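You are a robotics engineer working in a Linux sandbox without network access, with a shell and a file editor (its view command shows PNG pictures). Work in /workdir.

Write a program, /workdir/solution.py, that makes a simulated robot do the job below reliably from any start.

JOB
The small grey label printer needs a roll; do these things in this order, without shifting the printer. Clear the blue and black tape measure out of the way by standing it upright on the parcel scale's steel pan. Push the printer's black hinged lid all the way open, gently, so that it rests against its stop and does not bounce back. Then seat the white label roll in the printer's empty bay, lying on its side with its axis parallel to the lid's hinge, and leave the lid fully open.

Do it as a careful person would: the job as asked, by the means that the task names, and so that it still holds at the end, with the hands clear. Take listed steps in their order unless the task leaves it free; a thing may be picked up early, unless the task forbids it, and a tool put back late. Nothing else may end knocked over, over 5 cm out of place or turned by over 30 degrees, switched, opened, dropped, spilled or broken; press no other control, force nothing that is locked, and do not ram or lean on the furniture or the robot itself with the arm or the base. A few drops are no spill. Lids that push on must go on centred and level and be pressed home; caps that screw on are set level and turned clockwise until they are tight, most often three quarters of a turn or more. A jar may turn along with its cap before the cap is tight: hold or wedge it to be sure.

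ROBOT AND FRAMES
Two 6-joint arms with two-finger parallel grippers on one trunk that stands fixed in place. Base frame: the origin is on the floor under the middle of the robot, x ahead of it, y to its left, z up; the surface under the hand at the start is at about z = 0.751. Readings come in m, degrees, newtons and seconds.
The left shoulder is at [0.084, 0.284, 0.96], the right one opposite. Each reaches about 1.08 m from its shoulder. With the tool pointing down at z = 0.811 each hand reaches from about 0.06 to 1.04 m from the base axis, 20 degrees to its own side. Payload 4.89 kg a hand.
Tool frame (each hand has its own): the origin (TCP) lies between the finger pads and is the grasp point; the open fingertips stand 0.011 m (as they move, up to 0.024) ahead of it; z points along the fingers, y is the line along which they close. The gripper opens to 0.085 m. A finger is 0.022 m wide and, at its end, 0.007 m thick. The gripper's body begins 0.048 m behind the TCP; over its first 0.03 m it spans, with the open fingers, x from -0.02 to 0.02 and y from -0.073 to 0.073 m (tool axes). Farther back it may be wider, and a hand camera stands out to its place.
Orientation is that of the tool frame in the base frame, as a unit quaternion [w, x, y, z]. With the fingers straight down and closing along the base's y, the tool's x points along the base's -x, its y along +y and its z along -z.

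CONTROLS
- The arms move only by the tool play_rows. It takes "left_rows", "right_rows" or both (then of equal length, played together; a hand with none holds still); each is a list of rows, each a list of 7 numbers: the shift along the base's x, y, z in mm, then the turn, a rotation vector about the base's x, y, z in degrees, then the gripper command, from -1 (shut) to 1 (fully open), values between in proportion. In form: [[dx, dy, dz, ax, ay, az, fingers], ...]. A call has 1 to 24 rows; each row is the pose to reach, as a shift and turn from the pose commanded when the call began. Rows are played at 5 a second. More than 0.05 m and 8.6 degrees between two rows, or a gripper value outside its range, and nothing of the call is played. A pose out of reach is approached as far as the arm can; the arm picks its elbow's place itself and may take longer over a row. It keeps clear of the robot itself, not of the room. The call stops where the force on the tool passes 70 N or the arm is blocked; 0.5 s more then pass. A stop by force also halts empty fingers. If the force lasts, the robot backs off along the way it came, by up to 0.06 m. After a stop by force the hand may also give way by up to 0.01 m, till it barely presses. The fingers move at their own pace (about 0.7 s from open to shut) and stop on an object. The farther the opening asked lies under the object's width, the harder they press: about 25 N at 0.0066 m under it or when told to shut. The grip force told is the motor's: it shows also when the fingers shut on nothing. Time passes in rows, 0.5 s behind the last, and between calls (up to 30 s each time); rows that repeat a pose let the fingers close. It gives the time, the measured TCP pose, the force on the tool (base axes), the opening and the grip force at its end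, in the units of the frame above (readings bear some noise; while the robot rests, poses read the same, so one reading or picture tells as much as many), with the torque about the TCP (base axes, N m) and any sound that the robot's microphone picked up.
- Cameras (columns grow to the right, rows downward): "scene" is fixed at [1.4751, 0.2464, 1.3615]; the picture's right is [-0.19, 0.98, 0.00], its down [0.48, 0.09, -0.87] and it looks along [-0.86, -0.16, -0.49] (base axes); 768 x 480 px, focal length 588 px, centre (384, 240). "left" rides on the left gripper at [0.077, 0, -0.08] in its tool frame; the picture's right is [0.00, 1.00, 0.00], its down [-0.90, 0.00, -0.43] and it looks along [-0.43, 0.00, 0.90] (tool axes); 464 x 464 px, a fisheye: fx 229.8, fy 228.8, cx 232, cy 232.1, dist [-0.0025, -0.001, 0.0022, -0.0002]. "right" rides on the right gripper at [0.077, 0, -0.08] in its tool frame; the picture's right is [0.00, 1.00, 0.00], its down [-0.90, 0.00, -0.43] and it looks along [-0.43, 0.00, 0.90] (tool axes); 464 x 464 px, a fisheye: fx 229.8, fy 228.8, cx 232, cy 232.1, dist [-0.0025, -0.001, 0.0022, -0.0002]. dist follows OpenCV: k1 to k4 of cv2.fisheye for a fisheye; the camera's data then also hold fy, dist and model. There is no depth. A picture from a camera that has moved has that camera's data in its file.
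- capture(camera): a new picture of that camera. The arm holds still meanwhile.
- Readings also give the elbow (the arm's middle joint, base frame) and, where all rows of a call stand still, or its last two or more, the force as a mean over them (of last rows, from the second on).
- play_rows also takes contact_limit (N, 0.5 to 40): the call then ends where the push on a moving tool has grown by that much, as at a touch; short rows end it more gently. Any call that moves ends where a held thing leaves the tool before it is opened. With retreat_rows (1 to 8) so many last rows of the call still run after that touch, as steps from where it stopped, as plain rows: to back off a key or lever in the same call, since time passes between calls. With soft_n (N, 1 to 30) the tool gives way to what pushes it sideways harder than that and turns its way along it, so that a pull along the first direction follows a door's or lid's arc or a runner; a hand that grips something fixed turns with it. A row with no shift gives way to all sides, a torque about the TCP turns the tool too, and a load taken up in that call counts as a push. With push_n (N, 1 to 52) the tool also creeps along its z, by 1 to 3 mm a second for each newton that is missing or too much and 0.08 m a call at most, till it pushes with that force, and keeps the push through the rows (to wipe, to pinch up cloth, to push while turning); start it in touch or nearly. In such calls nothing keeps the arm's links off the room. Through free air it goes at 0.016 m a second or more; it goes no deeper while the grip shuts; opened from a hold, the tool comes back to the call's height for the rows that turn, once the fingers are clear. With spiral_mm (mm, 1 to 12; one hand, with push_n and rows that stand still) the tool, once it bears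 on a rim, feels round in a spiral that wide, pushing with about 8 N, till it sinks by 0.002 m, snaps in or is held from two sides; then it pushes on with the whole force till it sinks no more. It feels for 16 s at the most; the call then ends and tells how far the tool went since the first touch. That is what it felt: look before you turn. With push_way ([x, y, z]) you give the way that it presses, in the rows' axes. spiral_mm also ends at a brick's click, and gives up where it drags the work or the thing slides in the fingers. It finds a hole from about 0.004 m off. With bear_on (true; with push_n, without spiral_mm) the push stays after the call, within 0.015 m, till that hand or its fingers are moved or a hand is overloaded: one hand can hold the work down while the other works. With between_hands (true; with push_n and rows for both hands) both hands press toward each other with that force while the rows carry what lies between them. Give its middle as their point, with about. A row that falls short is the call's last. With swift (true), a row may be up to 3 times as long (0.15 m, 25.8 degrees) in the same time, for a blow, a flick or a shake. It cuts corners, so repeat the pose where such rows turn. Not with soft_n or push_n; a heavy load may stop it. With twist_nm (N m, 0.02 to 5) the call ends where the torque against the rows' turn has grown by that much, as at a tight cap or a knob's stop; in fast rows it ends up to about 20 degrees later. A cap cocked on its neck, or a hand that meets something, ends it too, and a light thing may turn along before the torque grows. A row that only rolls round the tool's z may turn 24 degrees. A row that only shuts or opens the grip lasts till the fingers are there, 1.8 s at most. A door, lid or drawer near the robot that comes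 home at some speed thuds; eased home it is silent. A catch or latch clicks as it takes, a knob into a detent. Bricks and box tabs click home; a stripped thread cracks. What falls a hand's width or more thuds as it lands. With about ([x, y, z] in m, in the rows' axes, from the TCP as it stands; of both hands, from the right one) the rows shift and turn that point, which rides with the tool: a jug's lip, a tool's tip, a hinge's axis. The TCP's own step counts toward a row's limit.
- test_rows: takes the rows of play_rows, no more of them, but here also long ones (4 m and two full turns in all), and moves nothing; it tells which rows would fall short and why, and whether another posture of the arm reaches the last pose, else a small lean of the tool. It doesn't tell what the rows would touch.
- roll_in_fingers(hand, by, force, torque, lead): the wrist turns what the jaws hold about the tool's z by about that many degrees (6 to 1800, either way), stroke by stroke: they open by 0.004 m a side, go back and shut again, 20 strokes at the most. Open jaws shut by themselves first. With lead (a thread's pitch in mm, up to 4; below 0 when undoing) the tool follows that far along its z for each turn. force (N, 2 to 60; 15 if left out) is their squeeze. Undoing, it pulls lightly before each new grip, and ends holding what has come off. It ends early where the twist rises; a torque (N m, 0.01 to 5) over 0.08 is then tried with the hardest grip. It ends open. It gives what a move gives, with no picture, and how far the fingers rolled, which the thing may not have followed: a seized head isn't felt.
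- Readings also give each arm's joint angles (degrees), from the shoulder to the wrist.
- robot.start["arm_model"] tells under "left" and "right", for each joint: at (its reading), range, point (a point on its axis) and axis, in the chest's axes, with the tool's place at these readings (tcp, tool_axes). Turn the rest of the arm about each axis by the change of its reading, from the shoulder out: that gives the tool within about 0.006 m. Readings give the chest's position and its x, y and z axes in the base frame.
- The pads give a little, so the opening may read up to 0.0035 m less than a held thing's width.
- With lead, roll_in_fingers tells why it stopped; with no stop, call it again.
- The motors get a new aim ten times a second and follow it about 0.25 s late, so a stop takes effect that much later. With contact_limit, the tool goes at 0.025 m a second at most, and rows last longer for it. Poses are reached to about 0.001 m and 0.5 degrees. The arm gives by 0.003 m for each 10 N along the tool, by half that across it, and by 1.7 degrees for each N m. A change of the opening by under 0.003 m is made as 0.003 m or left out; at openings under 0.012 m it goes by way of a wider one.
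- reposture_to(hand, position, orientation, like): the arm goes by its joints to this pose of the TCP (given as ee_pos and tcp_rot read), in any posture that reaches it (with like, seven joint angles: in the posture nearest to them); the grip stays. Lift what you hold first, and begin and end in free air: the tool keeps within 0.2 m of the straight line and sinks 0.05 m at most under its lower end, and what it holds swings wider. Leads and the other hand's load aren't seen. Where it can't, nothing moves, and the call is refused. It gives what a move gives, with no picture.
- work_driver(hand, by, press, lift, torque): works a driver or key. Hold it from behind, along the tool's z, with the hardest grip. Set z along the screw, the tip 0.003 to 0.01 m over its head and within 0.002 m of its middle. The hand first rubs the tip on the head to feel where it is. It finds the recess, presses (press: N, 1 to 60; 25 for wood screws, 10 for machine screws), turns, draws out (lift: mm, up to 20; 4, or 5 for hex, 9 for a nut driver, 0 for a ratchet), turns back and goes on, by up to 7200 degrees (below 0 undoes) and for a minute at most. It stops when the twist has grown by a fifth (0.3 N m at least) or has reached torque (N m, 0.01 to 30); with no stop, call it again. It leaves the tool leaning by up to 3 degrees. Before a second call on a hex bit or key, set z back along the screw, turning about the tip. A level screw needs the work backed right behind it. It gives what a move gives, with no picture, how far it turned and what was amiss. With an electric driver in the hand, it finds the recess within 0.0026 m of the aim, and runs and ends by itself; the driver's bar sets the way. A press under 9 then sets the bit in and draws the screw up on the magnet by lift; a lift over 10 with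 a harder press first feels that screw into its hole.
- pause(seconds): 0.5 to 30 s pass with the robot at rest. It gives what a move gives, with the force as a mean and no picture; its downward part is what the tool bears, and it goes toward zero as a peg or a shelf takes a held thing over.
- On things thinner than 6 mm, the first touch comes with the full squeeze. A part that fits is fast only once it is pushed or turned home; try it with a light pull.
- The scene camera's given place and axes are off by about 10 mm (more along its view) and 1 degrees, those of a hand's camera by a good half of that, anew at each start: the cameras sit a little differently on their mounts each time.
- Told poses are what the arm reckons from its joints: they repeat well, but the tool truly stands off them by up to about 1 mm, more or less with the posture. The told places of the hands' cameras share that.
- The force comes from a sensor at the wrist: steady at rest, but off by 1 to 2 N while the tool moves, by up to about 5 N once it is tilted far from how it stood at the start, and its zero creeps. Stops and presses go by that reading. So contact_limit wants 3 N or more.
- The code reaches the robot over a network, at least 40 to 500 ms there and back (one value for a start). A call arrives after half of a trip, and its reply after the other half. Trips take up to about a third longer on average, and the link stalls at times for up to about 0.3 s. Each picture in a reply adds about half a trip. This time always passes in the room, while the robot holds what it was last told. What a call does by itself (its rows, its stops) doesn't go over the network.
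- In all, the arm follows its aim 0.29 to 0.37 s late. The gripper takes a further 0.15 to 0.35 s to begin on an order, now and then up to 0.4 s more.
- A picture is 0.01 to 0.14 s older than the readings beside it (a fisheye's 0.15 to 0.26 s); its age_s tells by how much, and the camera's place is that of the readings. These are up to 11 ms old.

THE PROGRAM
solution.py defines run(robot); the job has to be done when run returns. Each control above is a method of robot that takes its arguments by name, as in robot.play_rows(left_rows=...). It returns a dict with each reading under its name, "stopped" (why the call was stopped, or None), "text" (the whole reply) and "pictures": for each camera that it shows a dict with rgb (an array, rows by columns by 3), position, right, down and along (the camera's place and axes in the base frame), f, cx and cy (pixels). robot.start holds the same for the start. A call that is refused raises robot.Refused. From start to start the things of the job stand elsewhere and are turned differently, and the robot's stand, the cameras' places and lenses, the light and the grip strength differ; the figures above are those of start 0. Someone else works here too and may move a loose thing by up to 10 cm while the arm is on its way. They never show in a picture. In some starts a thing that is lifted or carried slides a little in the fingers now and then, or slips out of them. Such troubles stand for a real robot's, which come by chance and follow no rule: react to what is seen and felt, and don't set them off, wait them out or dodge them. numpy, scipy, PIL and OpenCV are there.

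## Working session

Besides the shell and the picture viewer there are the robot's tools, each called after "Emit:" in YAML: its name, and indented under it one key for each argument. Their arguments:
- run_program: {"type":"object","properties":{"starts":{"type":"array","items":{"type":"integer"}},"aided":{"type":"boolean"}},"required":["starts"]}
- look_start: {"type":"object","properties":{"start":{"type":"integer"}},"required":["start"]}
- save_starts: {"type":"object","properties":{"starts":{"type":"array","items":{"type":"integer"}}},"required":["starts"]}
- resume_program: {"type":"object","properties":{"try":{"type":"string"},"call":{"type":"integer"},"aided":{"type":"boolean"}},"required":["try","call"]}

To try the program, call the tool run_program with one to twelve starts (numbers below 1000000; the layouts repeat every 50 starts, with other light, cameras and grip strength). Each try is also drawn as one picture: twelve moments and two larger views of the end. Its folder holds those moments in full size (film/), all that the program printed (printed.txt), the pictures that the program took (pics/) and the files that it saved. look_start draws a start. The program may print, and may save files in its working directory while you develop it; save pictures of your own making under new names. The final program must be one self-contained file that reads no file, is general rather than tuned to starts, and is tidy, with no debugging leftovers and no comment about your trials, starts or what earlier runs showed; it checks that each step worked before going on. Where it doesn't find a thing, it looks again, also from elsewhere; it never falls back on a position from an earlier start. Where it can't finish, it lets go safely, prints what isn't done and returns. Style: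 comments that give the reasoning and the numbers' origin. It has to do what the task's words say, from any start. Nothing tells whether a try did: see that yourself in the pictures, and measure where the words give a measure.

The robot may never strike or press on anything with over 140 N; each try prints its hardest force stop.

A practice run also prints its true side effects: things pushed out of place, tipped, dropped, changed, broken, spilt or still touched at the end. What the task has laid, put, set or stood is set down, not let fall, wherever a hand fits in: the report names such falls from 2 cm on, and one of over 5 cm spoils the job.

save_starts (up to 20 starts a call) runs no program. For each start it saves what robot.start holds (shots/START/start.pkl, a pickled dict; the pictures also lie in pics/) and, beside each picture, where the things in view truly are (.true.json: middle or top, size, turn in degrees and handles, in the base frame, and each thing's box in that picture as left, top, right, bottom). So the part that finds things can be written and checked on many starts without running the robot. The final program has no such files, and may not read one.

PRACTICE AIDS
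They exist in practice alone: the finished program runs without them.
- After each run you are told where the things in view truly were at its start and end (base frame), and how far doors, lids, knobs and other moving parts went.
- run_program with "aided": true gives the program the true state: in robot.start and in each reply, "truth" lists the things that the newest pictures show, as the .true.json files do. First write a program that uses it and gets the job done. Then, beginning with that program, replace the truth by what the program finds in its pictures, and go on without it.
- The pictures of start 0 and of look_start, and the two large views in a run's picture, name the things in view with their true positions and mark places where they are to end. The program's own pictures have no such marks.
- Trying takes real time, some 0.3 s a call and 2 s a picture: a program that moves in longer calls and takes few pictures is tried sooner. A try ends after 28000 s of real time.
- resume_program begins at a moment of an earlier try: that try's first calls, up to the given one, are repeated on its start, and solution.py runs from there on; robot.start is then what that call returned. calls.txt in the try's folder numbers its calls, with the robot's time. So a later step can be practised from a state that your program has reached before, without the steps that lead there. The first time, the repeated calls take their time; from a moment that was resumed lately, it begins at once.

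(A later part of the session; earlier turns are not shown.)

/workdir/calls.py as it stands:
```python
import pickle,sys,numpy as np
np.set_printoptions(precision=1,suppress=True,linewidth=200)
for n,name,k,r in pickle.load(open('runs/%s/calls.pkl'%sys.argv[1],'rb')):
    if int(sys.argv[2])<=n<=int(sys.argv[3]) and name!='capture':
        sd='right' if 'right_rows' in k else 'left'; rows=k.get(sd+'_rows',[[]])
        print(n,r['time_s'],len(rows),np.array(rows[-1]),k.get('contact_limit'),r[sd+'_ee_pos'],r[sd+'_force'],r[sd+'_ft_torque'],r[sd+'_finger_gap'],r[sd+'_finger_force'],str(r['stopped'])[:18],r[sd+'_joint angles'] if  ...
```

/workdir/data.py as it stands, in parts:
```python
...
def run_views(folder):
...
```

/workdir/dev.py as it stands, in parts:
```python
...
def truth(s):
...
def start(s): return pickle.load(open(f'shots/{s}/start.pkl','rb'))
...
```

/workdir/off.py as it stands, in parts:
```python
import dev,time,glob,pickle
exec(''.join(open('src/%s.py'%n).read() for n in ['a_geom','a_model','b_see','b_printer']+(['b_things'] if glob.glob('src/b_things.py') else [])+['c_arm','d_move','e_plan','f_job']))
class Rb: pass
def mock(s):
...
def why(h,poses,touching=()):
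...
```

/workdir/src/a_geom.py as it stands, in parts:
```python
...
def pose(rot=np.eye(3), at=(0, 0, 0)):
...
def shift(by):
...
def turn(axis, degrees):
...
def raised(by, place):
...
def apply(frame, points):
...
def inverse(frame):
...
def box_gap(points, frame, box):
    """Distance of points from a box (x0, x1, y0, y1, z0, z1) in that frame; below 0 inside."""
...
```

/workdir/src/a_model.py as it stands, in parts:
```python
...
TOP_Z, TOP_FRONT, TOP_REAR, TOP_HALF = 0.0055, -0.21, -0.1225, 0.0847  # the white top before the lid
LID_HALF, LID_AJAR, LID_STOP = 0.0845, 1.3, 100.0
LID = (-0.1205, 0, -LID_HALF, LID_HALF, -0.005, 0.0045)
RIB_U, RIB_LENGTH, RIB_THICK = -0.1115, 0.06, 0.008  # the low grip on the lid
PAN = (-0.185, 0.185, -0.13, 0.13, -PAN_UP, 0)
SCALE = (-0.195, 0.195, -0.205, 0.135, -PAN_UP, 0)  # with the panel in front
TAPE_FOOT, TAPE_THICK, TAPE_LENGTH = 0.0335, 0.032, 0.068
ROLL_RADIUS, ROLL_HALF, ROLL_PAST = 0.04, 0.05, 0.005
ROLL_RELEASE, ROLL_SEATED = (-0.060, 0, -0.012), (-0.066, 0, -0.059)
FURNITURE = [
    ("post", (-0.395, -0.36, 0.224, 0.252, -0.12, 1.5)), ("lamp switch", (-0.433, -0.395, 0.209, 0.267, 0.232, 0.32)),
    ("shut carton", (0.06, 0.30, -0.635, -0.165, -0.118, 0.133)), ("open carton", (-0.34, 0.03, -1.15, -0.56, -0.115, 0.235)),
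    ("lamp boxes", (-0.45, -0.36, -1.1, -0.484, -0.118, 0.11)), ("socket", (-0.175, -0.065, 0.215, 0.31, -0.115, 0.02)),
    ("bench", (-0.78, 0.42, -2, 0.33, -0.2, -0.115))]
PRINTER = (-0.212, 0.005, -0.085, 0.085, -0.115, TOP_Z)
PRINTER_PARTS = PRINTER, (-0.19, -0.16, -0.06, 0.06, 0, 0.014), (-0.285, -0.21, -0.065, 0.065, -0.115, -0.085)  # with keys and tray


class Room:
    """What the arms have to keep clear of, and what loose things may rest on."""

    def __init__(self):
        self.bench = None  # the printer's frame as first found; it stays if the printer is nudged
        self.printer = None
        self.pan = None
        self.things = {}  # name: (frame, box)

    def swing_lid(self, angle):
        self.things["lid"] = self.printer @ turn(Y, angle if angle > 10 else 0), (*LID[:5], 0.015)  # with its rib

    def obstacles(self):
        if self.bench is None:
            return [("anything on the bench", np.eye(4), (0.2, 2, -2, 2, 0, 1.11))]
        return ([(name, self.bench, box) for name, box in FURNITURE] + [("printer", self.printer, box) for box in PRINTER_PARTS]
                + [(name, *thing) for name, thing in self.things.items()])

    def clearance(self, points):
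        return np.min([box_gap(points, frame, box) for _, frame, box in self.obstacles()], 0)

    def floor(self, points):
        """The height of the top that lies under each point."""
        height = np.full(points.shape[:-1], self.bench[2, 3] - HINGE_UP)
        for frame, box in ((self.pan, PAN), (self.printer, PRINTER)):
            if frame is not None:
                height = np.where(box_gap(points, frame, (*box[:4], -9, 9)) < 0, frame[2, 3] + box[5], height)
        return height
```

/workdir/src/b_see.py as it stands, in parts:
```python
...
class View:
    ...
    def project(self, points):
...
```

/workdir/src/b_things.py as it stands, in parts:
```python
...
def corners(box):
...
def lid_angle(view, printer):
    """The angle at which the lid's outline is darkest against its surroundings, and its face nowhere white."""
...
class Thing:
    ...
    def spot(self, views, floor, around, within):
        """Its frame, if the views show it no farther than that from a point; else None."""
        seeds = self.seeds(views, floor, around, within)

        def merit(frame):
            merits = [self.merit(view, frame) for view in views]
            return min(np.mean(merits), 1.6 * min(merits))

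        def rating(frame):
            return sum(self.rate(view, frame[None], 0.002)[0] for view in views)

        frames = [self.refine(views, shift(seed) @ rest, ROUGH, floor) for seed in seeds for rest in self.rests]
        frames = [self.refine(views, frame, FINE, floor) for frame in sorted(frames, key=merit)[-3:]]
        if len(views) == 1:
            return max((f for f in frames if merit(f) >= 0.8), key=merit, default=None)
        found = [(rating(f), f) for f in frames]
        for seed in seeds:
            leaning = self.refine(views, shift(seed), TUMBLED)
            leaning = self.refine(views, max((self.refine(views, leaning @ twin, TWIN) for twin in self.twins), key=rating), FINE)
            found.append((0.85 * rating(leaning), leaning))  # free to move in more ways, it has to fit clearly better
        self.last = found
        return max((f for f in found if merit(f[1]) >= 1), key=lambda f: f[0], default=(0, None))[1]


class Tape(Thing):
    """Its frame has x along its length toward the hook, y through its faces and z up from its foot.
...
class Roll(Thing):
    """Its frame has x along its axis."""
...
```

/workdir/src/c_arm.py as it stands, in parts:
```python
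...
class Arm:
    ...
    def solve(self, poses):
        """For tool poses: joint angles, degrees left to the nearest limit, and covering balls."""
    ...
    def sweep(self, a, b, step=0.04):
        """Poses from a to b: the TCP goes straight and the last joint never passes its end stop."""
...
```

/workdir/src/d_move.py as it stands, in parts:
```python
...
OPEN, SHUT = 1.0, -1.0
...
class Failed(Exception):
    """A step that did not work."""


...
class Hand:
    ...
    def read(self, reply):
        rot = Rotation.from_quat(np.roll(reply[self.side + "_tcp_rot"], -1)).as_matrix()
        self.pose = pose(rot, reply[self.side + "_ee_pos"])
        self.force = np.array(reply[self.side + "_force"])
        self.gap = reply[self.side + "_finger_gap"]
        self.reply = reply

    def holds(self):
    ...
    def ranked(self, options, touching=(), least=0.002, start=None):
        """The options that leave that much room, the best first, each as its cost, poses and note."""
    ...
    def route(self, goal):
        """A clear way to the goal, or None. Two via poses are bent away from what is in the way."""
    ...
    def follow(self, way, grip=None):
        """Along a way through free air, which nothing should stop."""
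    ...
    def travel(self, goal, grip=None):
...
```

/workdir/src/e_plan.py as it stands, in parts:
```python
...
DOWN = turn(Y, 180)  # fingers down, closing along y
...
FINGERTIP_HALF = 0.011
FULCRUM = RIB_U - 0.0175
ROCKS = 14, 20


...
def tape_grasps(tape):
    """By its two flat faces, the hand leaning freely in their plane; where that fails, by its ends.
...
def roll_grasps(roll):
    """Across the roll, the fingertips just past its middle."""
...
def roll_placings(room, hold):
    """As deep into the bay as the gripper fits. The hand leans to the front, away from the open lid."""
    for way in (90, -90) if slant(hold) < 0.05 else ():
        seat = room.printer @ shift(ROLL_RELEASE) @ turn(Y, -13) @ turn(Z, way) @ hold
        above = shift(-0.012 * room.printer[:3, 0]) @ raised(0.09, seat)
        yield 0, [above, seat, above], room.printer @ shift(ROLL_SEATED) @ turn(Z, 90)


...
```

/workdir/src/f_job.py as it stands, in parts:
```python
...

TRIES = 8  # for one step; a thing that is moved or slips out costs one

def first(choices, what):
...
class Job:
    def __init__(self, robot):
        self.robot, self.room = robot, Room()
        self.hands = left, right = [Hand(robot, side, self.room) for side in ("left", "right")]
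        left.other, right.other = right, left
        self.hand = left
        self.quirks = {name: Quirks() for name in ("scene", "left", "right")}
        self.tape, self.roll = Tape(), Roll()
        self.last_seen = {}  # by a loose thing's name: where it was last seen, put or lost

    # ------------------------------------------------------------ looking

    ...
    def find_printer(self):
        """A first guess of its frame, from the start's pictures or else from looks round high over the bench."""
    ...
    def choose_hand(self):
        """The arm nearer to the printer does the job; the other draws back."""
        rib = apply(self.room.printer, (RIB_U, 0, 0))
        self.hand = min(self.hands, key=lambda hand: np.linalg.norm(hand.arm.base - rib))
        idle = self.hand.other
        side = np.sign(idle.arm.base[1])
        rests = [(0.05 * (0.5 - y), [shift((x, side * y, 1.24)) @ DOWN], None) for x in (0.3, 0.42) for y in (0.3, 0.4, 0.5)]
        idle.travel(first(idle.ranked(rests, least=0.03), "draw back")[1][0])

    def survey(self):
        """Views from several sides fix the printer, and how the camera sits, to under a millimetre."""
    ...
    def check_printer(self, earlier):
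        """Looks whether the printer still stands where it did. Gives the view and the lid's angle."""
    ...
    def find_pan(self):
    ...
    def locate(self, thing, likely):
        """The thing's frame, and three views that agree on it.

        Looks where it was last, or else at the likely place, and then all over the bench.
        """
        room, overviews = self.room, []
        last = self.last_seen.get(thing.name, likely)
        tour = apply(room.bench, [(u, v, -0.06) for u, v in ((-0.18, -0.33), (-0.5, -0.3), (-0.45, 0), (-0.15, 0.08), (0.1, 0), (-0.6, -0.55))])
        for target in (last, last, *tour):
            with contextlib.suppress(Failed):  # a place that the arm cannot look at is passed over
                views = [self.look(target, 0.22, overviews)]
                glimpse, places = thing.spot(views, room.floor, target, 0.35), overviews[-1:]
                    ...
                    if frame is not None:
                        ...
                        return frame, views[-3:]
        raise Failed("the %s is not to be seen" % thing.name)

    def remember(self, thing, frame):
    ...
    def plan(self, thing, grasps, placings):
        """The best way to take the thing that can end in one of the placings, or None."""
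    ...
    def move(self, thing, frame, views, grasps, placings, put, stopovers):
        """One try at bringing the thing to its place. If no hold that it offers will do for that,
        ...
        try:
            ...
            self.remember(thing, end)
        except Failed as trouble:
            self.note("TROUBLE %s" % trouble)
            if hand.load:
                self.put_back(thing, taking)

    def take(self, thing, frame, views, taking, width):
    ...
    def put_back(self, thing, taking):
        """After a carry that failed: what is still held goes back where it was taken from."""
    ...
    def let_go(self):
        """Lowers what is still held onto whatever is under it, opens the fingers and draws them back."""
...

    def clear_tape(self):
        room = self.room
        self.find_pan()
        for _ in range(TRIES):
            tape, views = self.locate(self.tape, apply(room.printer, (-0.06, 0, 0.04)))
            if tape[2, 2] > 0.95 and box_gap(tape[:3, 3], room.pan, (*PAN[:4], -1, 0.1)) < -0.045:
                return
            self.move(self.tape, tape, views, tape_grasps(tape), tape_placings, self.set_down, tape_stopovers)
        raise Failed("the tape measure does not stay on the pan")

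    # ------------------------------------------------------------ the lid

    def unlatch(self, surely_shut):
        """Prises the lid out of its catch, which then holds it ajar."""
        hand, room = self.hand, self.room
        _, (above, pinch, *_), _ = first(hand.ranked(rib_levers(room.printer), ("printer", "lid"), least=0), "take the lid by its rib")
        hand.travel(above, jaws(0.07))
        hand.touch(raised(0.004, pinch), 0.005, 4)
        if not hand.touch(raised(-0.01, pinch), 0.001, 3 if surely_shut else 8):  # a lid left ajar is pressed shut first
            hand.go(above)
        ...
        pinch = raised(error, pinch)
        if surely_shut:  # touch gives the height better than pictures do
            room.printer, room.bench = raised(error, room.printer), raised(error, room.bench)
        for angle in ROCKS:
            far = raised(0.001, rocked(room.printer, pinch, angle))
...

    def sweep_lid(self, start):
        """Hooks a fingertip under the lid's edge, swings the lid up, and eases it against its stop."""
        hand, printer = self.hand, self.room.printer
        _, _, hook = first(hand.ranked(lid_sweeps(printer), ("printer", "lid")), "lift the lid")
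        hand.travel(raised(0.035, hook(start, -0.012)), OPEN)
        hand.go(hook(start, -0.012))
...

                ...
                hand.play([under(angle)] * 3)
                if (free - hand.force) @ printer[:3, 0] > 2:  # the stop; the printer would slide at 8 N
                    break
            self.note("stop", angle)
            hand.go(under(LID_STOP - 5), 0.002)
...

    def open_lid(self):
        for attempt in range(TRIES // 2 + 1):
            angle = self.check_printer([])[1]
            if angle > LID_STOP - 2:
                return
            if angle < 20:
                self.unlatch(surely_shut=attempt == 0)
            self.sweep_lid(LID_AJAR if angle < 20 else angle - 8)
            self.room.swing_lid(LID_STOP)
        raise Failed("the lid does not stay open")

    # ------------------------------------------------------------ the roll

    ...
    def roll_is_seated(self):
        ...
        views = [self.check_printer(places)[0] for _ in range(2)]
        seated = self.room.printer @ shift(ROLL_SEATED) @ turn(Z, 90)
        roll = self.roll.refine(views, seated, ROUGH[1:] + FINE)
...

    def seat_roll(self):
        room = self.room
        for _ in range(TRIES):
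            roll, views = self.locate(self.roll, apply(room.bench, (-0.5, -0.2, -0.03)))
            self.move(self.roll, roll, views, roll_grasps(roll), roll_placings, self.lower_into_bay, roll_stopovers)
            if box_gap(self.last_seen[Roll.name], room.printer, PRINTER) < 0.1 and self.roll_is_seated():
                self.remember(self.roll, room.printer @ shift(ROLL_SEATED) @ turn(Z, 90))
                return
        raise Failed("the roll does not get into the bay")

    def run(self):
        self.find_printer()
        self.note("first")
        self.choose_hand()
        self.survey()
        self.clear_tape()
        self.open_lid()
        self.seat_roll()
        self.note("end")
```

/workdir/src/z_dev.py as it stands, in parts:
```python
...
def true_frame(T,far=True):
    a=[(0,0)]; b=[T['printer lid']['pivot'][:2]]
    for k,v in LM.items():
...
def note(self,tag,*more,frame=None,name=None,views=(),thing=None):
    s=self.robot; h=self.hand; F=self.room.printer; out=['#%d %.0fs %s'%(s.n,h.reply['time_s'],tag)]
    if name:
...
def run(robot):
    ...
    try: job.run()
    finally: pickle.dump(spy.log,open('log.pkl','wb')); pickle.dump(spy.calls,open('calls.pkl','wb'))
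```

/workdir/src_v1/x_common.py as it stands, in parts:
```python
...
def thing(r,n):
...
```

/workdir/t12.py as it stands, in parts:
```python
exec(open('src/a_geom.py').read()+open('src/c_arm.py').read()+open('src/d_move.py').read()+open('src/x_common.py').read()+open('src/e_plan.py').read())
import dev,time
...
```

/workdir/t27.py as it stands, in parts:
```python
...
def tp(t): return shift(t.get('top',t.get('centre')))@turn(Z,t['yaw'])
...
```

```bash
cd /workdir && python3 calls.py 023_start0 28 35; echo; python3 calls.py 023_start0 86 91; echo; python3 calls.py 023_start0 103 111; echo; python3 calls.py 023_start31 32 38; cat data.py; ls runs/023_start0/pics | head -40 | tr '\n' ' '
```

```text
28 87.0 4 [ 0.  0.  0.  0.  0.  0. -1.] None [0.8895, 0.2309, 0.9161] [0.6, -0.3, 0.0] [0.04, 0.15, 0.03] 0.0319 25.4 None 
29 88.6 3 [ 0.  0. 25.  0.  0.  0. -1.] None [0.8897, 0.2308, 0.9405] [0.8, 0.4, -3.2] [-0.03, 0.12, 0.0] 0.0319 24.9 None 
30 93.2 18 [ -42.5 -330.   -57.5    0.    -0.   -81.7   -1. ] None [0.8471, -0.0995, 0.884] [0.6, 1.0, -2.3] [-0.16, 0.12, -0.09] 0.0319 25.1 None 
31 94.4 1 [-0.4  0.6 -0.4  0.   0.  -0.1 -1. ] None [0.8469, -0.0986, 0.8827] [0.7, 0.8, -1.8] [-0.14, 0.14, -0.06] 0.0319 25.0 None 
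32 98.2 23 [  0.   0. -45.   0.   0.   0.  -1.] 3.0 [0.8469, -0.0989, 0.8597] [0.1, 0.7, -0.6] [-0.13, 0.14, -0.04] 0.0319 24.4 stopped in row 15  
33 99.9 22 [ -0.2  -0.  -21.1   0.    0.   -0.1  -1. ] 3.5 [0.8464, -0.0989, 0.8595] [-0.1, 0.3, -0.7] [-0.09, 0.07, -0.03] 0.0319 25.0 stopped in row 4 ( 
34 102.7 4 [0. 0. 0. 0. 0. 0. 1.] None [0.8466, -0.0989, 0.8596] [0.1, 0.5, 1.2] [-0.09, 0.08, -0.02] 0.0852 0.0 None 
35 104.5 4 [-17.4  -3.9  67.7   0.    0.   -0.1   1. ] None [0.8295, -0.1028, 0.9275] [0.1, 1.0, 0.5] [-0.15, 0.05, -0.08] 0.0852 0.1 None 

86 239.3 15 [ -7.8  12.3 -68.5   0.   -0.   -0.    1. ] 4.0 [0.3601, 0.1393, 0.7974] [0.7, 0.3, -0.2] [-0.01, 0.09, 0.04] 0.0847 0.1 None 
87 241.5 4 [ 0.  0.  0.  0.  0.  0. -1.] None [0.3601, 0.1392, 0.7975] [0.7, 0.0, -0.1] [0.0, 0.08, 0.02] 0.0799 24.3 None 
88 243.4 4 [ 0.  0. 30.  0.  0.  0. -1.] None [0.3602, 0.1396, 0.8274] [0.5, 0.0, -3.9] [0.01, 0.06, 0.0] 0.0799 24.6 None 
89 245.7 22 [516.4  91.3 125.8   3.9 -12.5 -29.9  -1. ] None [0.485, 0.1593, 0.846] [0.7, -3.0, 7.1] [-0.18, 0.26, 0.06] 0.0468 2.2 stopped in row 6 ( 
90 249.4 4 [0. 0. 0. 0. 0. 0. 1.] None [0.4865, 0.1608, 0.849] [1.2, -0.5, 0.0] [0.08, 0.15, 0.04] 0.0847 0.1 None 
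91 252.4 10 [ 2.4 -8.6 49.2  0.   0.   0.   1. ] 6.0 [0.4855, 0.1515, 0.892] [0.5, 0.3, -0.9] [-0.02, 0.08, 0.0] 0.0847 0.0 None 

103 289.9 15 [ -9.3  11.2 -68.5   0.    0.    0.    1. ] 4.0 [0.469, 0.1647, 0.7979] [1.1, 0.3, -0.1] [-0.01, 0.14, 0.05] 0.0847 0.0 None 
104 292.1 4 [ 0.  0.  0.  0.  0.  0. -1.] None [0.469, 0.1647, 0.798] [0.8, -0.1, -0.1] [0.0, 0.14, 0.04] 0.0792 24.8 None 
105 293.9 4 [ 0.  0. 30.  0.  0.  0. -1.] None [0.4689, 0.1649, 0.8277] [1.1, 0.0, -4.8] [0.02, 0.17, 0.03] 0.0792 24.8 None 
106 298.7 19 [407.2  65.8 125.8   4.8 -12.3 -37.3  -1. ] None [0.8762, 0.2312, 0.9531] [0.5, 1.4, -2.9] [-0.22, 0.1, -0.07] 0.0792 24.7 None 
107 300.5 4 [ 12.3   0.2 -29.6  -0.    0.3   0.1  -1. ] None [0.8888, 0.2314, 0.9239] [0.5, 1.4, -2.9] [-0.23, 0.11, -0.05] 0.0792 24.7 None 
108 302.7 16 [  0.   0. -60.   0.   0.   0.  -1.] 3.5 [0.8886, 0.2308, 0.9068] [0.6, 0.7, 0.7] [-0.12, 0.11, -0.04] 0.0792 0.0 stopped in row 7 ( 
109 308.6 24 [ -0.    0.3 -23.6  -0.    0.3   0.1  -1. ] 4.0 [0.8882, 0.2309, 0.8827] [0.5, 1.0, 0.8] [-0.15, 0.1, -0.04] 0.0 20.0 None 
110 311.6 4 [0. 0. 0. 0. 0. 0. 1.] None [0.8883, 0.2311, 0.8834] [0.4, 1.2, 0.9] [-0.19, 0.1, -0.06] 0.0847 0.0 None 
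111 314.7 11 [-10.7 -10.8  47.6   0.    0.    0.    1. ] 6.0 [0.8776, 0.2207, 0.9309] [0.2, 0.9, 0.5] [-0.13, 0.06, -0.07] 0.0847 0.1 None 

32 102.9 4 [ 0.  0.  0.  0.  0.  0. -1.] None [0.8736, 0.2387, 0.9144] [0.1, 0.5, 0.4] [-0.07, 0.07, 0.05] 0.032 20.4 None 
33 104.3 3 [ 0.   0.  25.   0.7 -5.   0.  -1. ] None [0.8727, 0.2394, 0.9387] [0.7, 0.5, -3.3] [-0.02, 0.06, 0.04] 0.032 21.2 None 
34 108.1 15 [ -31.6 -316.9  -58.2    3.     7.8  -57.5   -1. ] None [0.8411, -0.0778, 0.8807] [1.3, 1.1, -4.0] [-0.09, 0.11, 0.01] 0.032 20.7 None 
35 109.2 1 [ 0.7  0.1  0.1 -0.1 -0.1  0.1 -1. ] None [0.8425, -0.0778, 0.8809] [1.3, 1.1, -3.4] [-0.11, 0.13, 0.02] 0.032 21.0 None 
36 113.0 23 [  0.   0. -45.  -0.   0.   0.  -1.] 3.0 [0.8424, -0.0781, 0.8562] [1.1, 0.9, -2.0] [-0.12, 0.17, 0.02] 0.032 20.5 stopped in row 15  
37 114.4 21 [ -0.6   0.4 -20.4  -0.1  -0.1   0.1  -1. ] 3.5 [0.8426, -0.078, 0.8562] [0.9, 1.0, -1.8] [-0.16, 0.14, 0.01] 0.032 21.2 stopped in row 4 ( 
38 117.1 4 [0. 0. 0. 0. 0. 0. 1.] None [0.8415, -0.0777, 0.8561] [1.5, 0.7, -0.3] [-0.05, 0.16, 0.04] 0.0848 0.1 None 
from off import *
import os
def run_views(folder):
    L=pickle.load(open(folder+'/log.pkl','rb')); fs=sorted(f for f in glob.glob(folder+'/pics/*.png') if '/000_' not in f)
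    assert len(fs)==len(L),(len(fs),len(L))
    last={}; out=[]
    for l in L: q=last[l['camera']]=Quirks(); q.mount=l['mount']; q.white=l.get('white',q.white)
    for f,l in zip(fs,L):
        v=View(dev.load_pic(f),last[l['camera']]); v.name=l['camera']; v.log=l; v.file=f; out.append(v)
    return out
def tpose(t): return shift(t.get('top',t.get('centre')))@turn(Z,t['yaw'])
def vortho(v,F,a,b,res):
    A,B=np.meshgrid(np.arange(*a,res),np.arange(*b,res)[::-1]); P=apply(F,np.stack([A,B,0*A],-1))
    uv=v.project(P).astype(np.float32); return cv2.remap(v.rgb[:,:,::-1].copy(),uv[...,0],uv[...,1],cv2.INTER_CUBIC).clip(0,255)
000_left.json 000_left.png 000_right.json 000_right.png 000_scene.json 000_scene.png 004_left.json 004_left.png 008_left.json 008_left.png 011_left.json 011_left.png 015_left.json 015_left.png 019_left.json 019_left.png 022_left.json 022_left.png 024_left.json 024_left.png 028_left.json 028_left.png 031_left.json 031_left.png 034_left.json 034_left.png 050_left.json 050_left.png 053_left.json 053_left.png 057_left.json 057_left.png 060_left.json 060_left.png 099_left.json 099_left.png 101_left.json 101_left.png 103_left.json 103_left.png 
```

```bash
cd /workdir && cat > t31.py <<'E'
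from data import *
import sys
tiles=[]
for run,n in (('023_start2',104),('023_start3',123),('023_start13',101),('023_start3',120),('023_start27',44),('023_start0',116)):
    v=[v for v in run_views('runs/'+run) if v.log['n']==n][0]; F=v.log['printer']; a=lid_angle(v,F); im=v.rgb[:,:,::-1].astype(np.uint8).copy()
    for ang,col in ((a,(0,0,255)),(v.log['truth']['printer lid']['now'],(0,255,0))):
        C=apply(F@turn(Y,ang),corners(LID))
        for i in range(8):
            for k in (1,2,4):
                if i&k==0:
                    for p in v.project(np.linspace(C[i],C[i|k],12)): cv2.circle(im,tuple(p.round().astype(int)),0,col,1)
    cv2.putText(im,'%s %.1f'%(run[4:],a),(5,20),0,.6,(255,255,0),1); tiles.append(im)
cv2.imwrite('m.png',np.vstack([np.hstack(tiles[:3]),np.hstack(tiles[3:])]))
E
python3 t31.py
```

```text
(no output)
```

View /workdir/m.png

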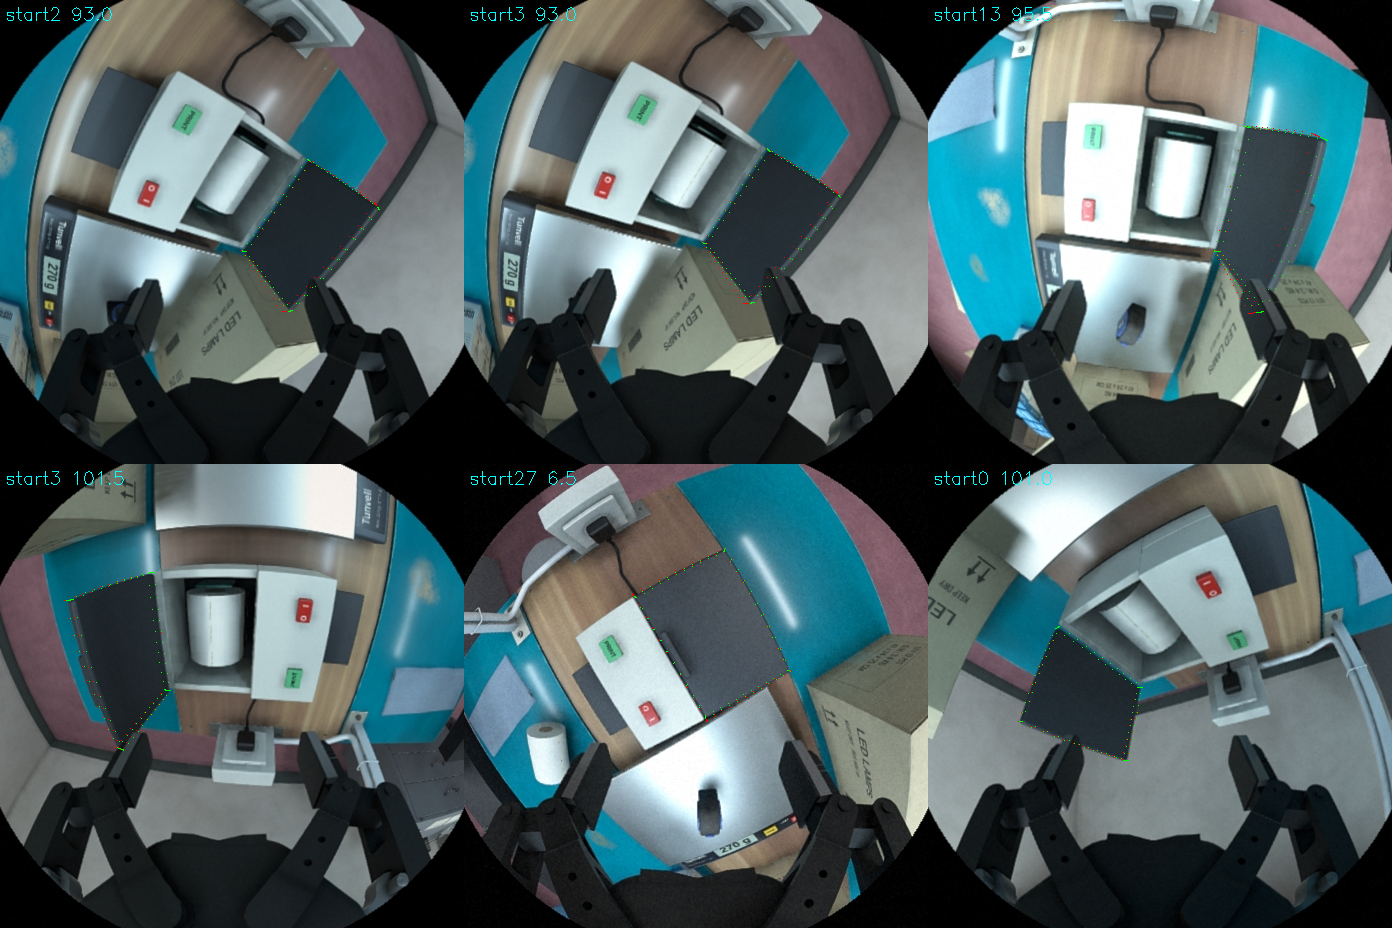

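```bash
cd /workdir && cat > t32.py <<'E'
from off import *
from t27 import tp
np.set_printoptions(precision=0,suppress=True,linewidth=200)
s=4
j,h,F=mock(s); T=dev.truth(s); room=j.room
room.pan=tp(T['scale platter']); room.things['scale']=room.pan,SCALE
tape=tp(T['tape measure']); j.remember(j.tape,tape); print(T['tape measure'], apply(inverse(F),room.pan[:3,3])*1000)
R=h.ranked(tape_grasps(tape),[Tape.name])
for c,p,(hold,w) in R[:8]: print('%.3f'%c,w,np.degrees(np.arccos(-hold[2,2])).round(),(inverse(F)@p[1])[:3,2]*100,why(h,p,[Tape.name]),h.arm.solve(p)[0][1])
taking,width,placing,end=j.plan(j.tape,list(tape_grasps(tape)),tape_placings)
print(why(h,placing,[Tape.name]),h.arm.solve(placing)[0],apply(inverse(F),end[:3,3])*1000)
h.aim=h.pose=taking[2]; del room.things[Tape.name]
for p in [h.aim]+h.arm.sweep(h.aim,placing[0],0.03): print(why(h,p),h.arm.solve(p)[0])
E
python3 t32.py
```

```text
{'name': 'tape measure', 'centre': [0.944, 0.177, 0.913], 'size': [0.072, 0.032, 0.067], 'yaw': -85.0, 'tilt': 1, 'foot_top_z': [0.879, 0.947]} [-160. -395.  -57.]
0.018 0.032 55.0 [  0. -82. -57.] ['21 lamp switch:ball31 p2', '22 joint p1'] [ -6.  62.  42. 102.  35.  88.]
0.018 0.032 55.0 [  0. -82. -57.] ['21 lamp switch:ball31 p2', '22 joint p1'] [ -6.  62.  42. 102.  35. -92.]
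0.026 0.032 50.0 [  0. -77. -64.] ['13 lamp switch:ball33 p2', '25 printer:ball0 p1'] [ -5.  62.  40. 102.  40.  89.]
0.026 0.032 50.0 [  0. -77. -64.] ['13 lamp switch:ball33 p2', '25 printer:ball2 p1'] [ -5.  62.  40. 102.  40. -91.]
0.029 0.032 25.0 [ 23.  42. -88.] ['18 printer:ball0 p1', '22 joint p1'] [ 15.  70.  17.  92. 118. -68.]
0.029 0.032 25.0 [ 23.  42. -88.] ['18 printer:ball3 p1', '22 joint p1'] [ 15.  70.  17.  92. 118. 112.]
0.030 0.032 60.0 [  0. -87. -50.] ['12 joint p1', '24 printer:ball0 p1'] [ -7.  63.  43. 102.  30.  86.]
0.030 0.032 60.0 [  0. -87. -50.] ['12 joint p1', '17 socket:ball11 p0'] [ -7.  63.  43. 102.  30. -94.]
['21 joint p0', '25 scale:ball1 p1'] [[ 21.  80.  17. 115.  37. 113.]
 [ 21.  82.  17. 117.  37. 113.]
 [ 17.  71.  31. 117.  36. 107.]] [-205. -394.  -24.]
['21 lamp switch:ball31 p0', '22 joint p0'] [[ -6.  61.  40. 100.  35.  88.]]
['3 lamp switch:ball33 p0', '17 post:ball35 p0'] [[ -4.  61.  42. 103.  35.  90.]]
['-11 lamp switch:ball33 p0', '2 post:ball35 p0'] [[ -3.  61.  43. 105.  35.  91.]]
['-28 lamp switch:ball33 p0', '-16 post:ball35 p0'] [[ -1.  61.  44. 107.  35.  93.]]
['-44 lamp switch:ball33 p0', '-34 post:ball35 p0'] [[  1.  61.  44. 109.  35.  94.]]
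['-52 lamp switch:ball32 p0', '-51 post:ball34 p0'] [[  3.  62.  44. 111.  35.  96.]]
['-51 lamp switch:ball32 p0', '-37 post:ball34 p0'] [[  5.  62.  44. 113.  35.  98.]]
['-43 lamp switch:ball32 p0', '-22 post:ball33 p0'] [[  7.  63.  43. 115.  36. 100.]]
['-29 lamp switch:ball31 p0', '-6 post:ball33 p0'] [[  8.  64.  42. 116.  36. 101.]]
['-13 lamp switch:ball31 p0', '12 post:ball33 p0'] [[ 10.  66.  41. 117.  36. 103.]]
['4 lamp switch:ball30 p0', '24 joint p0'] [[ 12.  67.  38. 118.  36. 105.]]
['20 lamp switch:ball30 p0', '25 joint p0'] [[ 14.  69.  36. 118.  36. 106.]]
['25 joint p0', '39 lamp switch:ball29 p0'] [[ 16.  71.  33. 119.  37. 108.]]
['26 joint p0', '54 lamp switch:ball29 p0'] [[ 17.  73.  29. 118.  37. 110.]]
['26 joint p0', '58 scale:ball1 p0'] [[ 19.  76.  23. 117.  37. 112.]]
['21 joint p0', '55 scale:ball1 p0'] [[ 21.  80.  17. 115.  37. 113.]]
```

```bash
cd /workdir && cat > t33.py <<'E'
from off import *
np.set_printoptions(precision=0,suppress=True,linewidth=200)
for s in range(40):
    r=Rb(); r.start=dev.start(s); j=Job(r); F=j.room.printer=j.room.bench=dev.true_frame(s); out=[]
    for h in j.hands:
        q,sp,c,rad=h.arm.solve(h.pose); out+=[apply(inverse(F),h.pose[:3,3])*1000, '%.0f'%(1000*(box_gap(c,F,(-0.395,-0.36,0.26,2,-1,2))-rad).min())]
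    if min(int(out[1]),int(out[3]))<90: print(s,*out)
E
python3 t33.py
```

```text
2 [-416.   67.  246.] 75 [-364. -315.  247.] 499
3 [-434.  118.  317.] 74 [-467. -302.  318.] 491
7 [-406.   76.  260.] 55 [-454. -290.  328.] 478
8 [-415.  145.  338.] 41 [-457. -288.  285.] 476
10 [-492.  187.  278.] 62 [-497. -318.  247.] 511
11 [-438.   50.  309.] 89 [-511. -346.  316.] 541
14 [-442.  144.  350.] 54 [-370. -299.  266.] 483
15 [-428.   91.  286.] 85 [-397. -393.  305.] 577
16 [-488.  145.  281.] 87 [-411. -372.  253.] 556
17 [-451.  133.  324.] 68 [-446. -313.  331.] 500
18 [-477.  148.  322.] 81 [-401. -326.  296.] 510
24 [-434.   65.  289.] 79 [-485. -256.  266.] 448
27 [-404.   88.  347.] 52 [-364. -295.  287.] 479
32 [-479.  140.  248.] 87 [-353. -400.  268.] 584
33 [-461.  131.  251.] 77 [-499. -355.  333.] 548
```

```bash
cd /workdir && cp -r src src_v2 && python3 - <<'E'
def sub(p,a,b):
    s=open(p).read(); assert s.count(a)==1,(p,a,s.count(a)); open(p,'w').write(s.replace(a,b))
def between(p,a,b,new):
    s=open(p).read(); i=s.index(a); k=s.index(b,i) if b else len(s); open(p,'w').write(s[:i]+new+s[k:])
between('src/a_model.py','TAPE_FOOT, TAPE_THICK','class Room','''TAPE_FOOT, TAPE_THICK, TAPE_LENGTH = 0.0335, 0.032, 0.068
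ROLL_RADIUS, ROLL_HALF = 0.04, 0.05
ROLL_SEATED = shift((-0.066, 0, -0.059)) @ turn(Z, 90)  # in the bay's cradle
PRINTER = (-0.212, 0.005, -0.085, 0.085, -0.115, TOP_Z)
PRINTER_PARTS = PRINTER, (-0.19, -0.16, -0.06, 0.06, 0, 0.014), (-0.285, -0.21, -0.065, 0.065, -0.115, -0.085)  # with keys and tray
# The printer has its fixed place on the packing bench, so the rest of the bench is known from it.
FURNITURE = [
    ("lamp post", (-0.395, -0.36, 0.224, 2, -0.12, 1.5)),  # widened outward, so that no arm reaches round behind it
    ("lamp switch", (-0.433, -0.395, 0.209, 0.267, 0.232, 0.32)),
    ("shut carton", (0.06, 0.30, -0.635, -0.165, -0.118, 0.133)),
    ("open carton", (-0.34, 0.03, -1.15, -0.56, -0.115, 0.235)),
    ("lamp boxes", (-0.45, -0.36, -1.1, -0.484, -0.118, 0.11)),
    ("socket", (-0.175, -0.065, 0.215, 0.31, -0.115, 0.02)),
    ("bench", (-0.78, 0.42, -2, 0.33, -0.2, -0.115))]


''')
sub('src/b_things.py','        self.last = found\n','')
sub('src/e_plan.py','''FULCRUM = RIB_U - 0.0175
ROCKS = 14, 20
''','''FULCRUM = RIB_U - 0.0175  # safely on the white top, with the finger still beside the rib
ROCKS = 14, 20  # degrees of rocking over it: these lift the rib by 4 and 6 mm, and the catch lets go at 3
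# The bay is too narrow for the gripper's links, so the roll has to settle the last 46 mm into its
# cradle by itself. Holding it by the very fingertips keeps that as short as can be.
ROLL_PAST, ROLL_RELEASE = 0.005, (-0.060, 0, -0.012)
''')
sub('src/e_plan.py',"room.printer @ shift(ROLL_SEATED) @ turn(Z, 90)","room.printer @ ROLL_SEATED")
sub('src/d_move.py','''    """A step that did not work."""
''','''    """Something did not work this time."""


class Stuck(Exception):
    """The job cannot be finished."""
''')
p='src/f_job.py'
sub(p,'TRIES = 8  # for one step; a thing that is moved or slips out costs one','TRIES = 10  # at one step; a thing that is moved or slips out costs one')
sub(p,'''where it was last seen, put or lost
''','''where it was last seen, put or lost
        self.lid_touched = self.stop_felt = False
''')
sub(p,'''        idle = self.hand.other
        side = np.sign(idle.arm.base[1])
        rests = [(0.05 * (0.5 - y), [shift((x, side * y, 1.24)) @ DOWN], None) for x in (0.3, 0.42) for y in (0.3, 0.4, 0.5)]
        idle.travel(first(idle.ranked(rests, least=0.03), "draw back")[1][0])
''','''        self.draw_back(self.hand.other)

    def draw_back(self, hand):
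        """High up and out to its own side. Where there is no way, the hand may as well stay."""
        side = np.sign(hand.arm.base[1])
        rests = [(0.05 * (0.5 - y), [shift((x, side * y, 1.24)) @ DOWN], None) for x in (0.3, 0.42) for y in (0.2, 0.3, 0.4, 0.5)]
        with contextlib.suppress(Failed):
            hand.follow(first(filter(None, (hand.route(rest) for _, (rest,), _ in hand.ranked(rests, least=0.04))), "draw back"), OPEN)
''')
sub(p,'for target in (last, last, *tour):','for target in (last, last, *tour) * 2:')
sub(p,'raise Failed("the %s is not to be seen" % thing.name)','raise Stuck("the %s is not to be seen" % thing.name)')
sub(p,'''        except Failed as trouble:
            self.note("TROUBLE %s" % trouble)
            if hand.load:
                self.put_back(thing, taking)
''','''        finally:
            if hand.load:
                self.put_back(thing, taking)
''')
between(p,'    def clear_tape(self):','    # ------------------------------------------------------------ the lid','''    def clear_tape(self):
        room = self.room
        if room.pan is None:
            self.find_pan()
        tape, views = self.locate(self.tape, apply(room.printer, (-0.06, 0, 0.04)))
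        # Within 18 degrees of upright it can only be standing on its foot; 45 mm is more than half its length.
        if tape[2, 2] > 0.95 and box_gap(tape[:3, 3], room.pan, (*PAN[:4], -1, 0.1)) < -0.045:
            return True
        self.move(self.tape, tape, views, tape_grasps(tape), tape_placings, self.set_down, tape_stopovers)
        return False

''')
sub(p,'''    def unlatch(self, surely_shut):
        """Prises the lid out of its catch, which then holds it ajar."""
        hand, room = self.hand, self.room
''','''    def unlatch(self):
        """Prises the lid out of its catch, which then holds it ajar."""
        hand, room = self.hand, self.room
''')
sub(p,"3 if surely_shut else 8","8 if self.lid_touched else 3")
sub(p,'''        if surely_shut:  # touch gives the height better than pictures do
            room.printer, room.bench = raised(error, room.printer), raised(error, room.bench)
''','''        if not self.lid_touched:  # touch gives the height better than pictures do
            room.printer, room.bench = raised(error, room.printer), raised(error, room.bench)
        self.lid_touched = True
''')
sub(p,'''        """Hooks a fingertip under the lid's edge, swings the lid up, and eases it against its stop."""
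        hand, printer = self.hand, self.room.printer
''','''        """Hooks a fingertip under the lid's edge, swings the lid up, and eases it against its stop."""
        hand, printer = self.hand, self.room.printer
        self.stop_felt = False
''')
sub(p,'''                if (free - hand.force) @ printer[:3, 0] > 2:  # the stop; the printer would slide at 8 N
                    break
''','''                if (free - hand.force) @ printer[:3, 0] > 2:  # the printer would slide at 8 N
                    self.stop_felt = True
                    break
''')
between(p,'    def open_lid(self):','    # ------------------------------------------------------------ the roll','''    def open_lid(self):
        """A picture may be off by 8 degrees, so that the lid lies at its stop has to be felt as well."""
        angle = self.check_printer([])[1]
        if self.stop_felt and angle > LID_STOP - 10:
            return True
        if angle < 20:
            self.unlatch()
        self.sweep_lid(LID_AJAR if angle < 20 else min(angle, LID_STOP) - 15)
        self.room.swing_lid(LID_STOP)
        return False

''')
sub(p,"seated = self.room.printer @ shift(ROLL_SEATED) @ turn(Z, 90)","seated = self.room.printer @ ROLL_SEATED")
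between(p,'    def seat_roll(self):',None,'''    def seat_roll(self):
        room = self.room
        if Roll.name in self.last_seen and box_gap(self.last_seen[Roll.name], room.printer, PRINTER) < 0.1 and self.roll_is_seated():
            self.remember(self.roll, room.printer @ ROLL_SEATED)
            return True
        roll, views = self.locate(self.roll, apply(room.bench, (-0.5, -0.2, -0.03)))
        self.move(self.roll, roll, views, roll_grasps(roll), roll_placings, self.lower_into_bay, roll_stopovers)
        return False

    # ------------------------------------------------------------ all of it

    def get_bearings(self):
        if self.room.printer is None:
            self.find_printer()
            self.note("first")
            self.choose_hand()
        self.survey()
        return True

    def see_through(self, step):
        """A step looks whether it is done and tells so; if it is not, it makes one try."""
        trouble = "it does not stay as it is put"
        for _ in range(TRIES):
            try:
                if step():
                    return
            except (Failed, self.robot.Refused) as mishap:
                trouble = str(mishap)
                self.note("TROUBLE %s" % trouble)
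        raise Stuck(trouble)

    def run(self):
        steps = [("stand the tape measure on the pan", self.clear_tape), ("open the lid", self.open_lid), ("seat the roll", self.seat_roll)]
        undone = {name for name, _ in steps}
        try:
            self.see_through(self.get_bearings)
            for name, step in steps + steps[1::-1]:  # at the end, the earlier steps must still hold
                undone.add(name)
                self.see_through(step)
                undone.remove(name)
        except Stuck as trouble:
            print("Giving up: %s. Not done: %s." % (trouble, "; ".join(name for name, _ in steps if name in undone)))
        with contextlib.suppress(self.robot.Refused):
            self.let_go()
            self.draw_back(self.hand)
        self.note("end")


def run(robot):
    Job(robot).run()
''')
sub('src/d_move.py','        self.reply = reply\n','')
sub('src/z_dev.py',"h.reply['time_s']","s.calls[-1][3].get('time_s',0) if s.calls else 0")
open('src/a_head.py','w').write('''"""Loads the label printer: the tape measure onto the scale, the lid open, the roll into the bay.

The printer is found by its two coloured keys and measured with a hand camera from several sides,
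which also shows how that camera sits. The nearer arm does all the work. Every step begins with a
look: if that shows it done, the next one follows; if not, it is tried from what is seen. So a
thing that was moved or has slipped out is simply found and taken again.
"""
''')
E
cat > mk.sh <<'E'
#!/bin/bash
# ./mk.sh -> dev build; ./mk.sh final -> final build
P="src/a_head.py src/a_geom.py src/a_model.py src/b_see.py src/b_printer.py src/b_things.py src/c_arm.py src/d_move.py src/e_plan.py src/f_job.py"
if [ "$1" = final ]; then cat $P | grep -v 'self\.note(' > solution.py; else cat $P src/z_dev.py $1 > solution.py; fi
python3 -m pyflakes solution.py 2>/dev/null || python3 -c "import ast;ast.parse(open('solution.py').read())"
E
./mk.sh; python3 t32.py | head -12
```

```text
{'name': 'tape measure', 'centre': [0.944, 0.177, 0.913], 'size': [0.072, 0.032, 0.067], 'yaw': -85.0, 'tilt': 1, 'foot_top_z': [0.879, 0.947]} [-160. -395.  -57.]
0.029 0.032 25.0 [ 23.  42. -88.] ['18 printer:ball0 p1', '22 joint p1'] [ 15.  70.  17.  92. 118. -68.]
0.029 0.032 25.0 [ 23.  42. -88.] ['18 printer:ball3 p1', '22 joint p1'] [ 15.  70.  17.  92. 118. 112.]
0.032 0.032 20.0 [ 24.  34. -91.] ['15 lamp switch:ball31 p1', '19 printer:ball0 p1'] [ 13.  66.  25.  98. 114. -71.]
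0.033 0.032 20.0 [ 24.  34. -91.] ['15 lamp switch:ball31 p1', '19 printer:ball3 p1'] [ 13.  66.  25.  98. 114. 109.]
0.033 0.032 20.0 [ 29.  34. -89.] ['16 lamp switch:ball31 p1', '17 printer:ball0 p1'] [ 14.  63.  32. 105. 115. -70.]
0.034 0.032 25.0 [ 28.  42. -86.] ['16 printer:ball0 p1', '27 lamp switch:ball30 p1'] [ 15.  66.  26. 100. 120. -68.]
0.034 0.032 20.0 [ 29.  34. -89.] ['16 lamp switch:ball31 p1', '17 printer:ball3 p1'] [ 14.  63.  32. 105. 115. 110.]
0.035 0.032 20.0 [ 19.  34. -92.] ['11 lamp switch:ball30 p1', '16 joint p1'] [ 13.  71.  14.  90. 113. -71.]
['28 scale:ball0 p1', '33 joint p0'] [[  34.   71.   23.  114.  105. -146.]
 [  34.   72.   25.  118.  105. -146.]
 [  35.   64.   32.  116.  105. -145.]] [-203. -344.  -24.]
```

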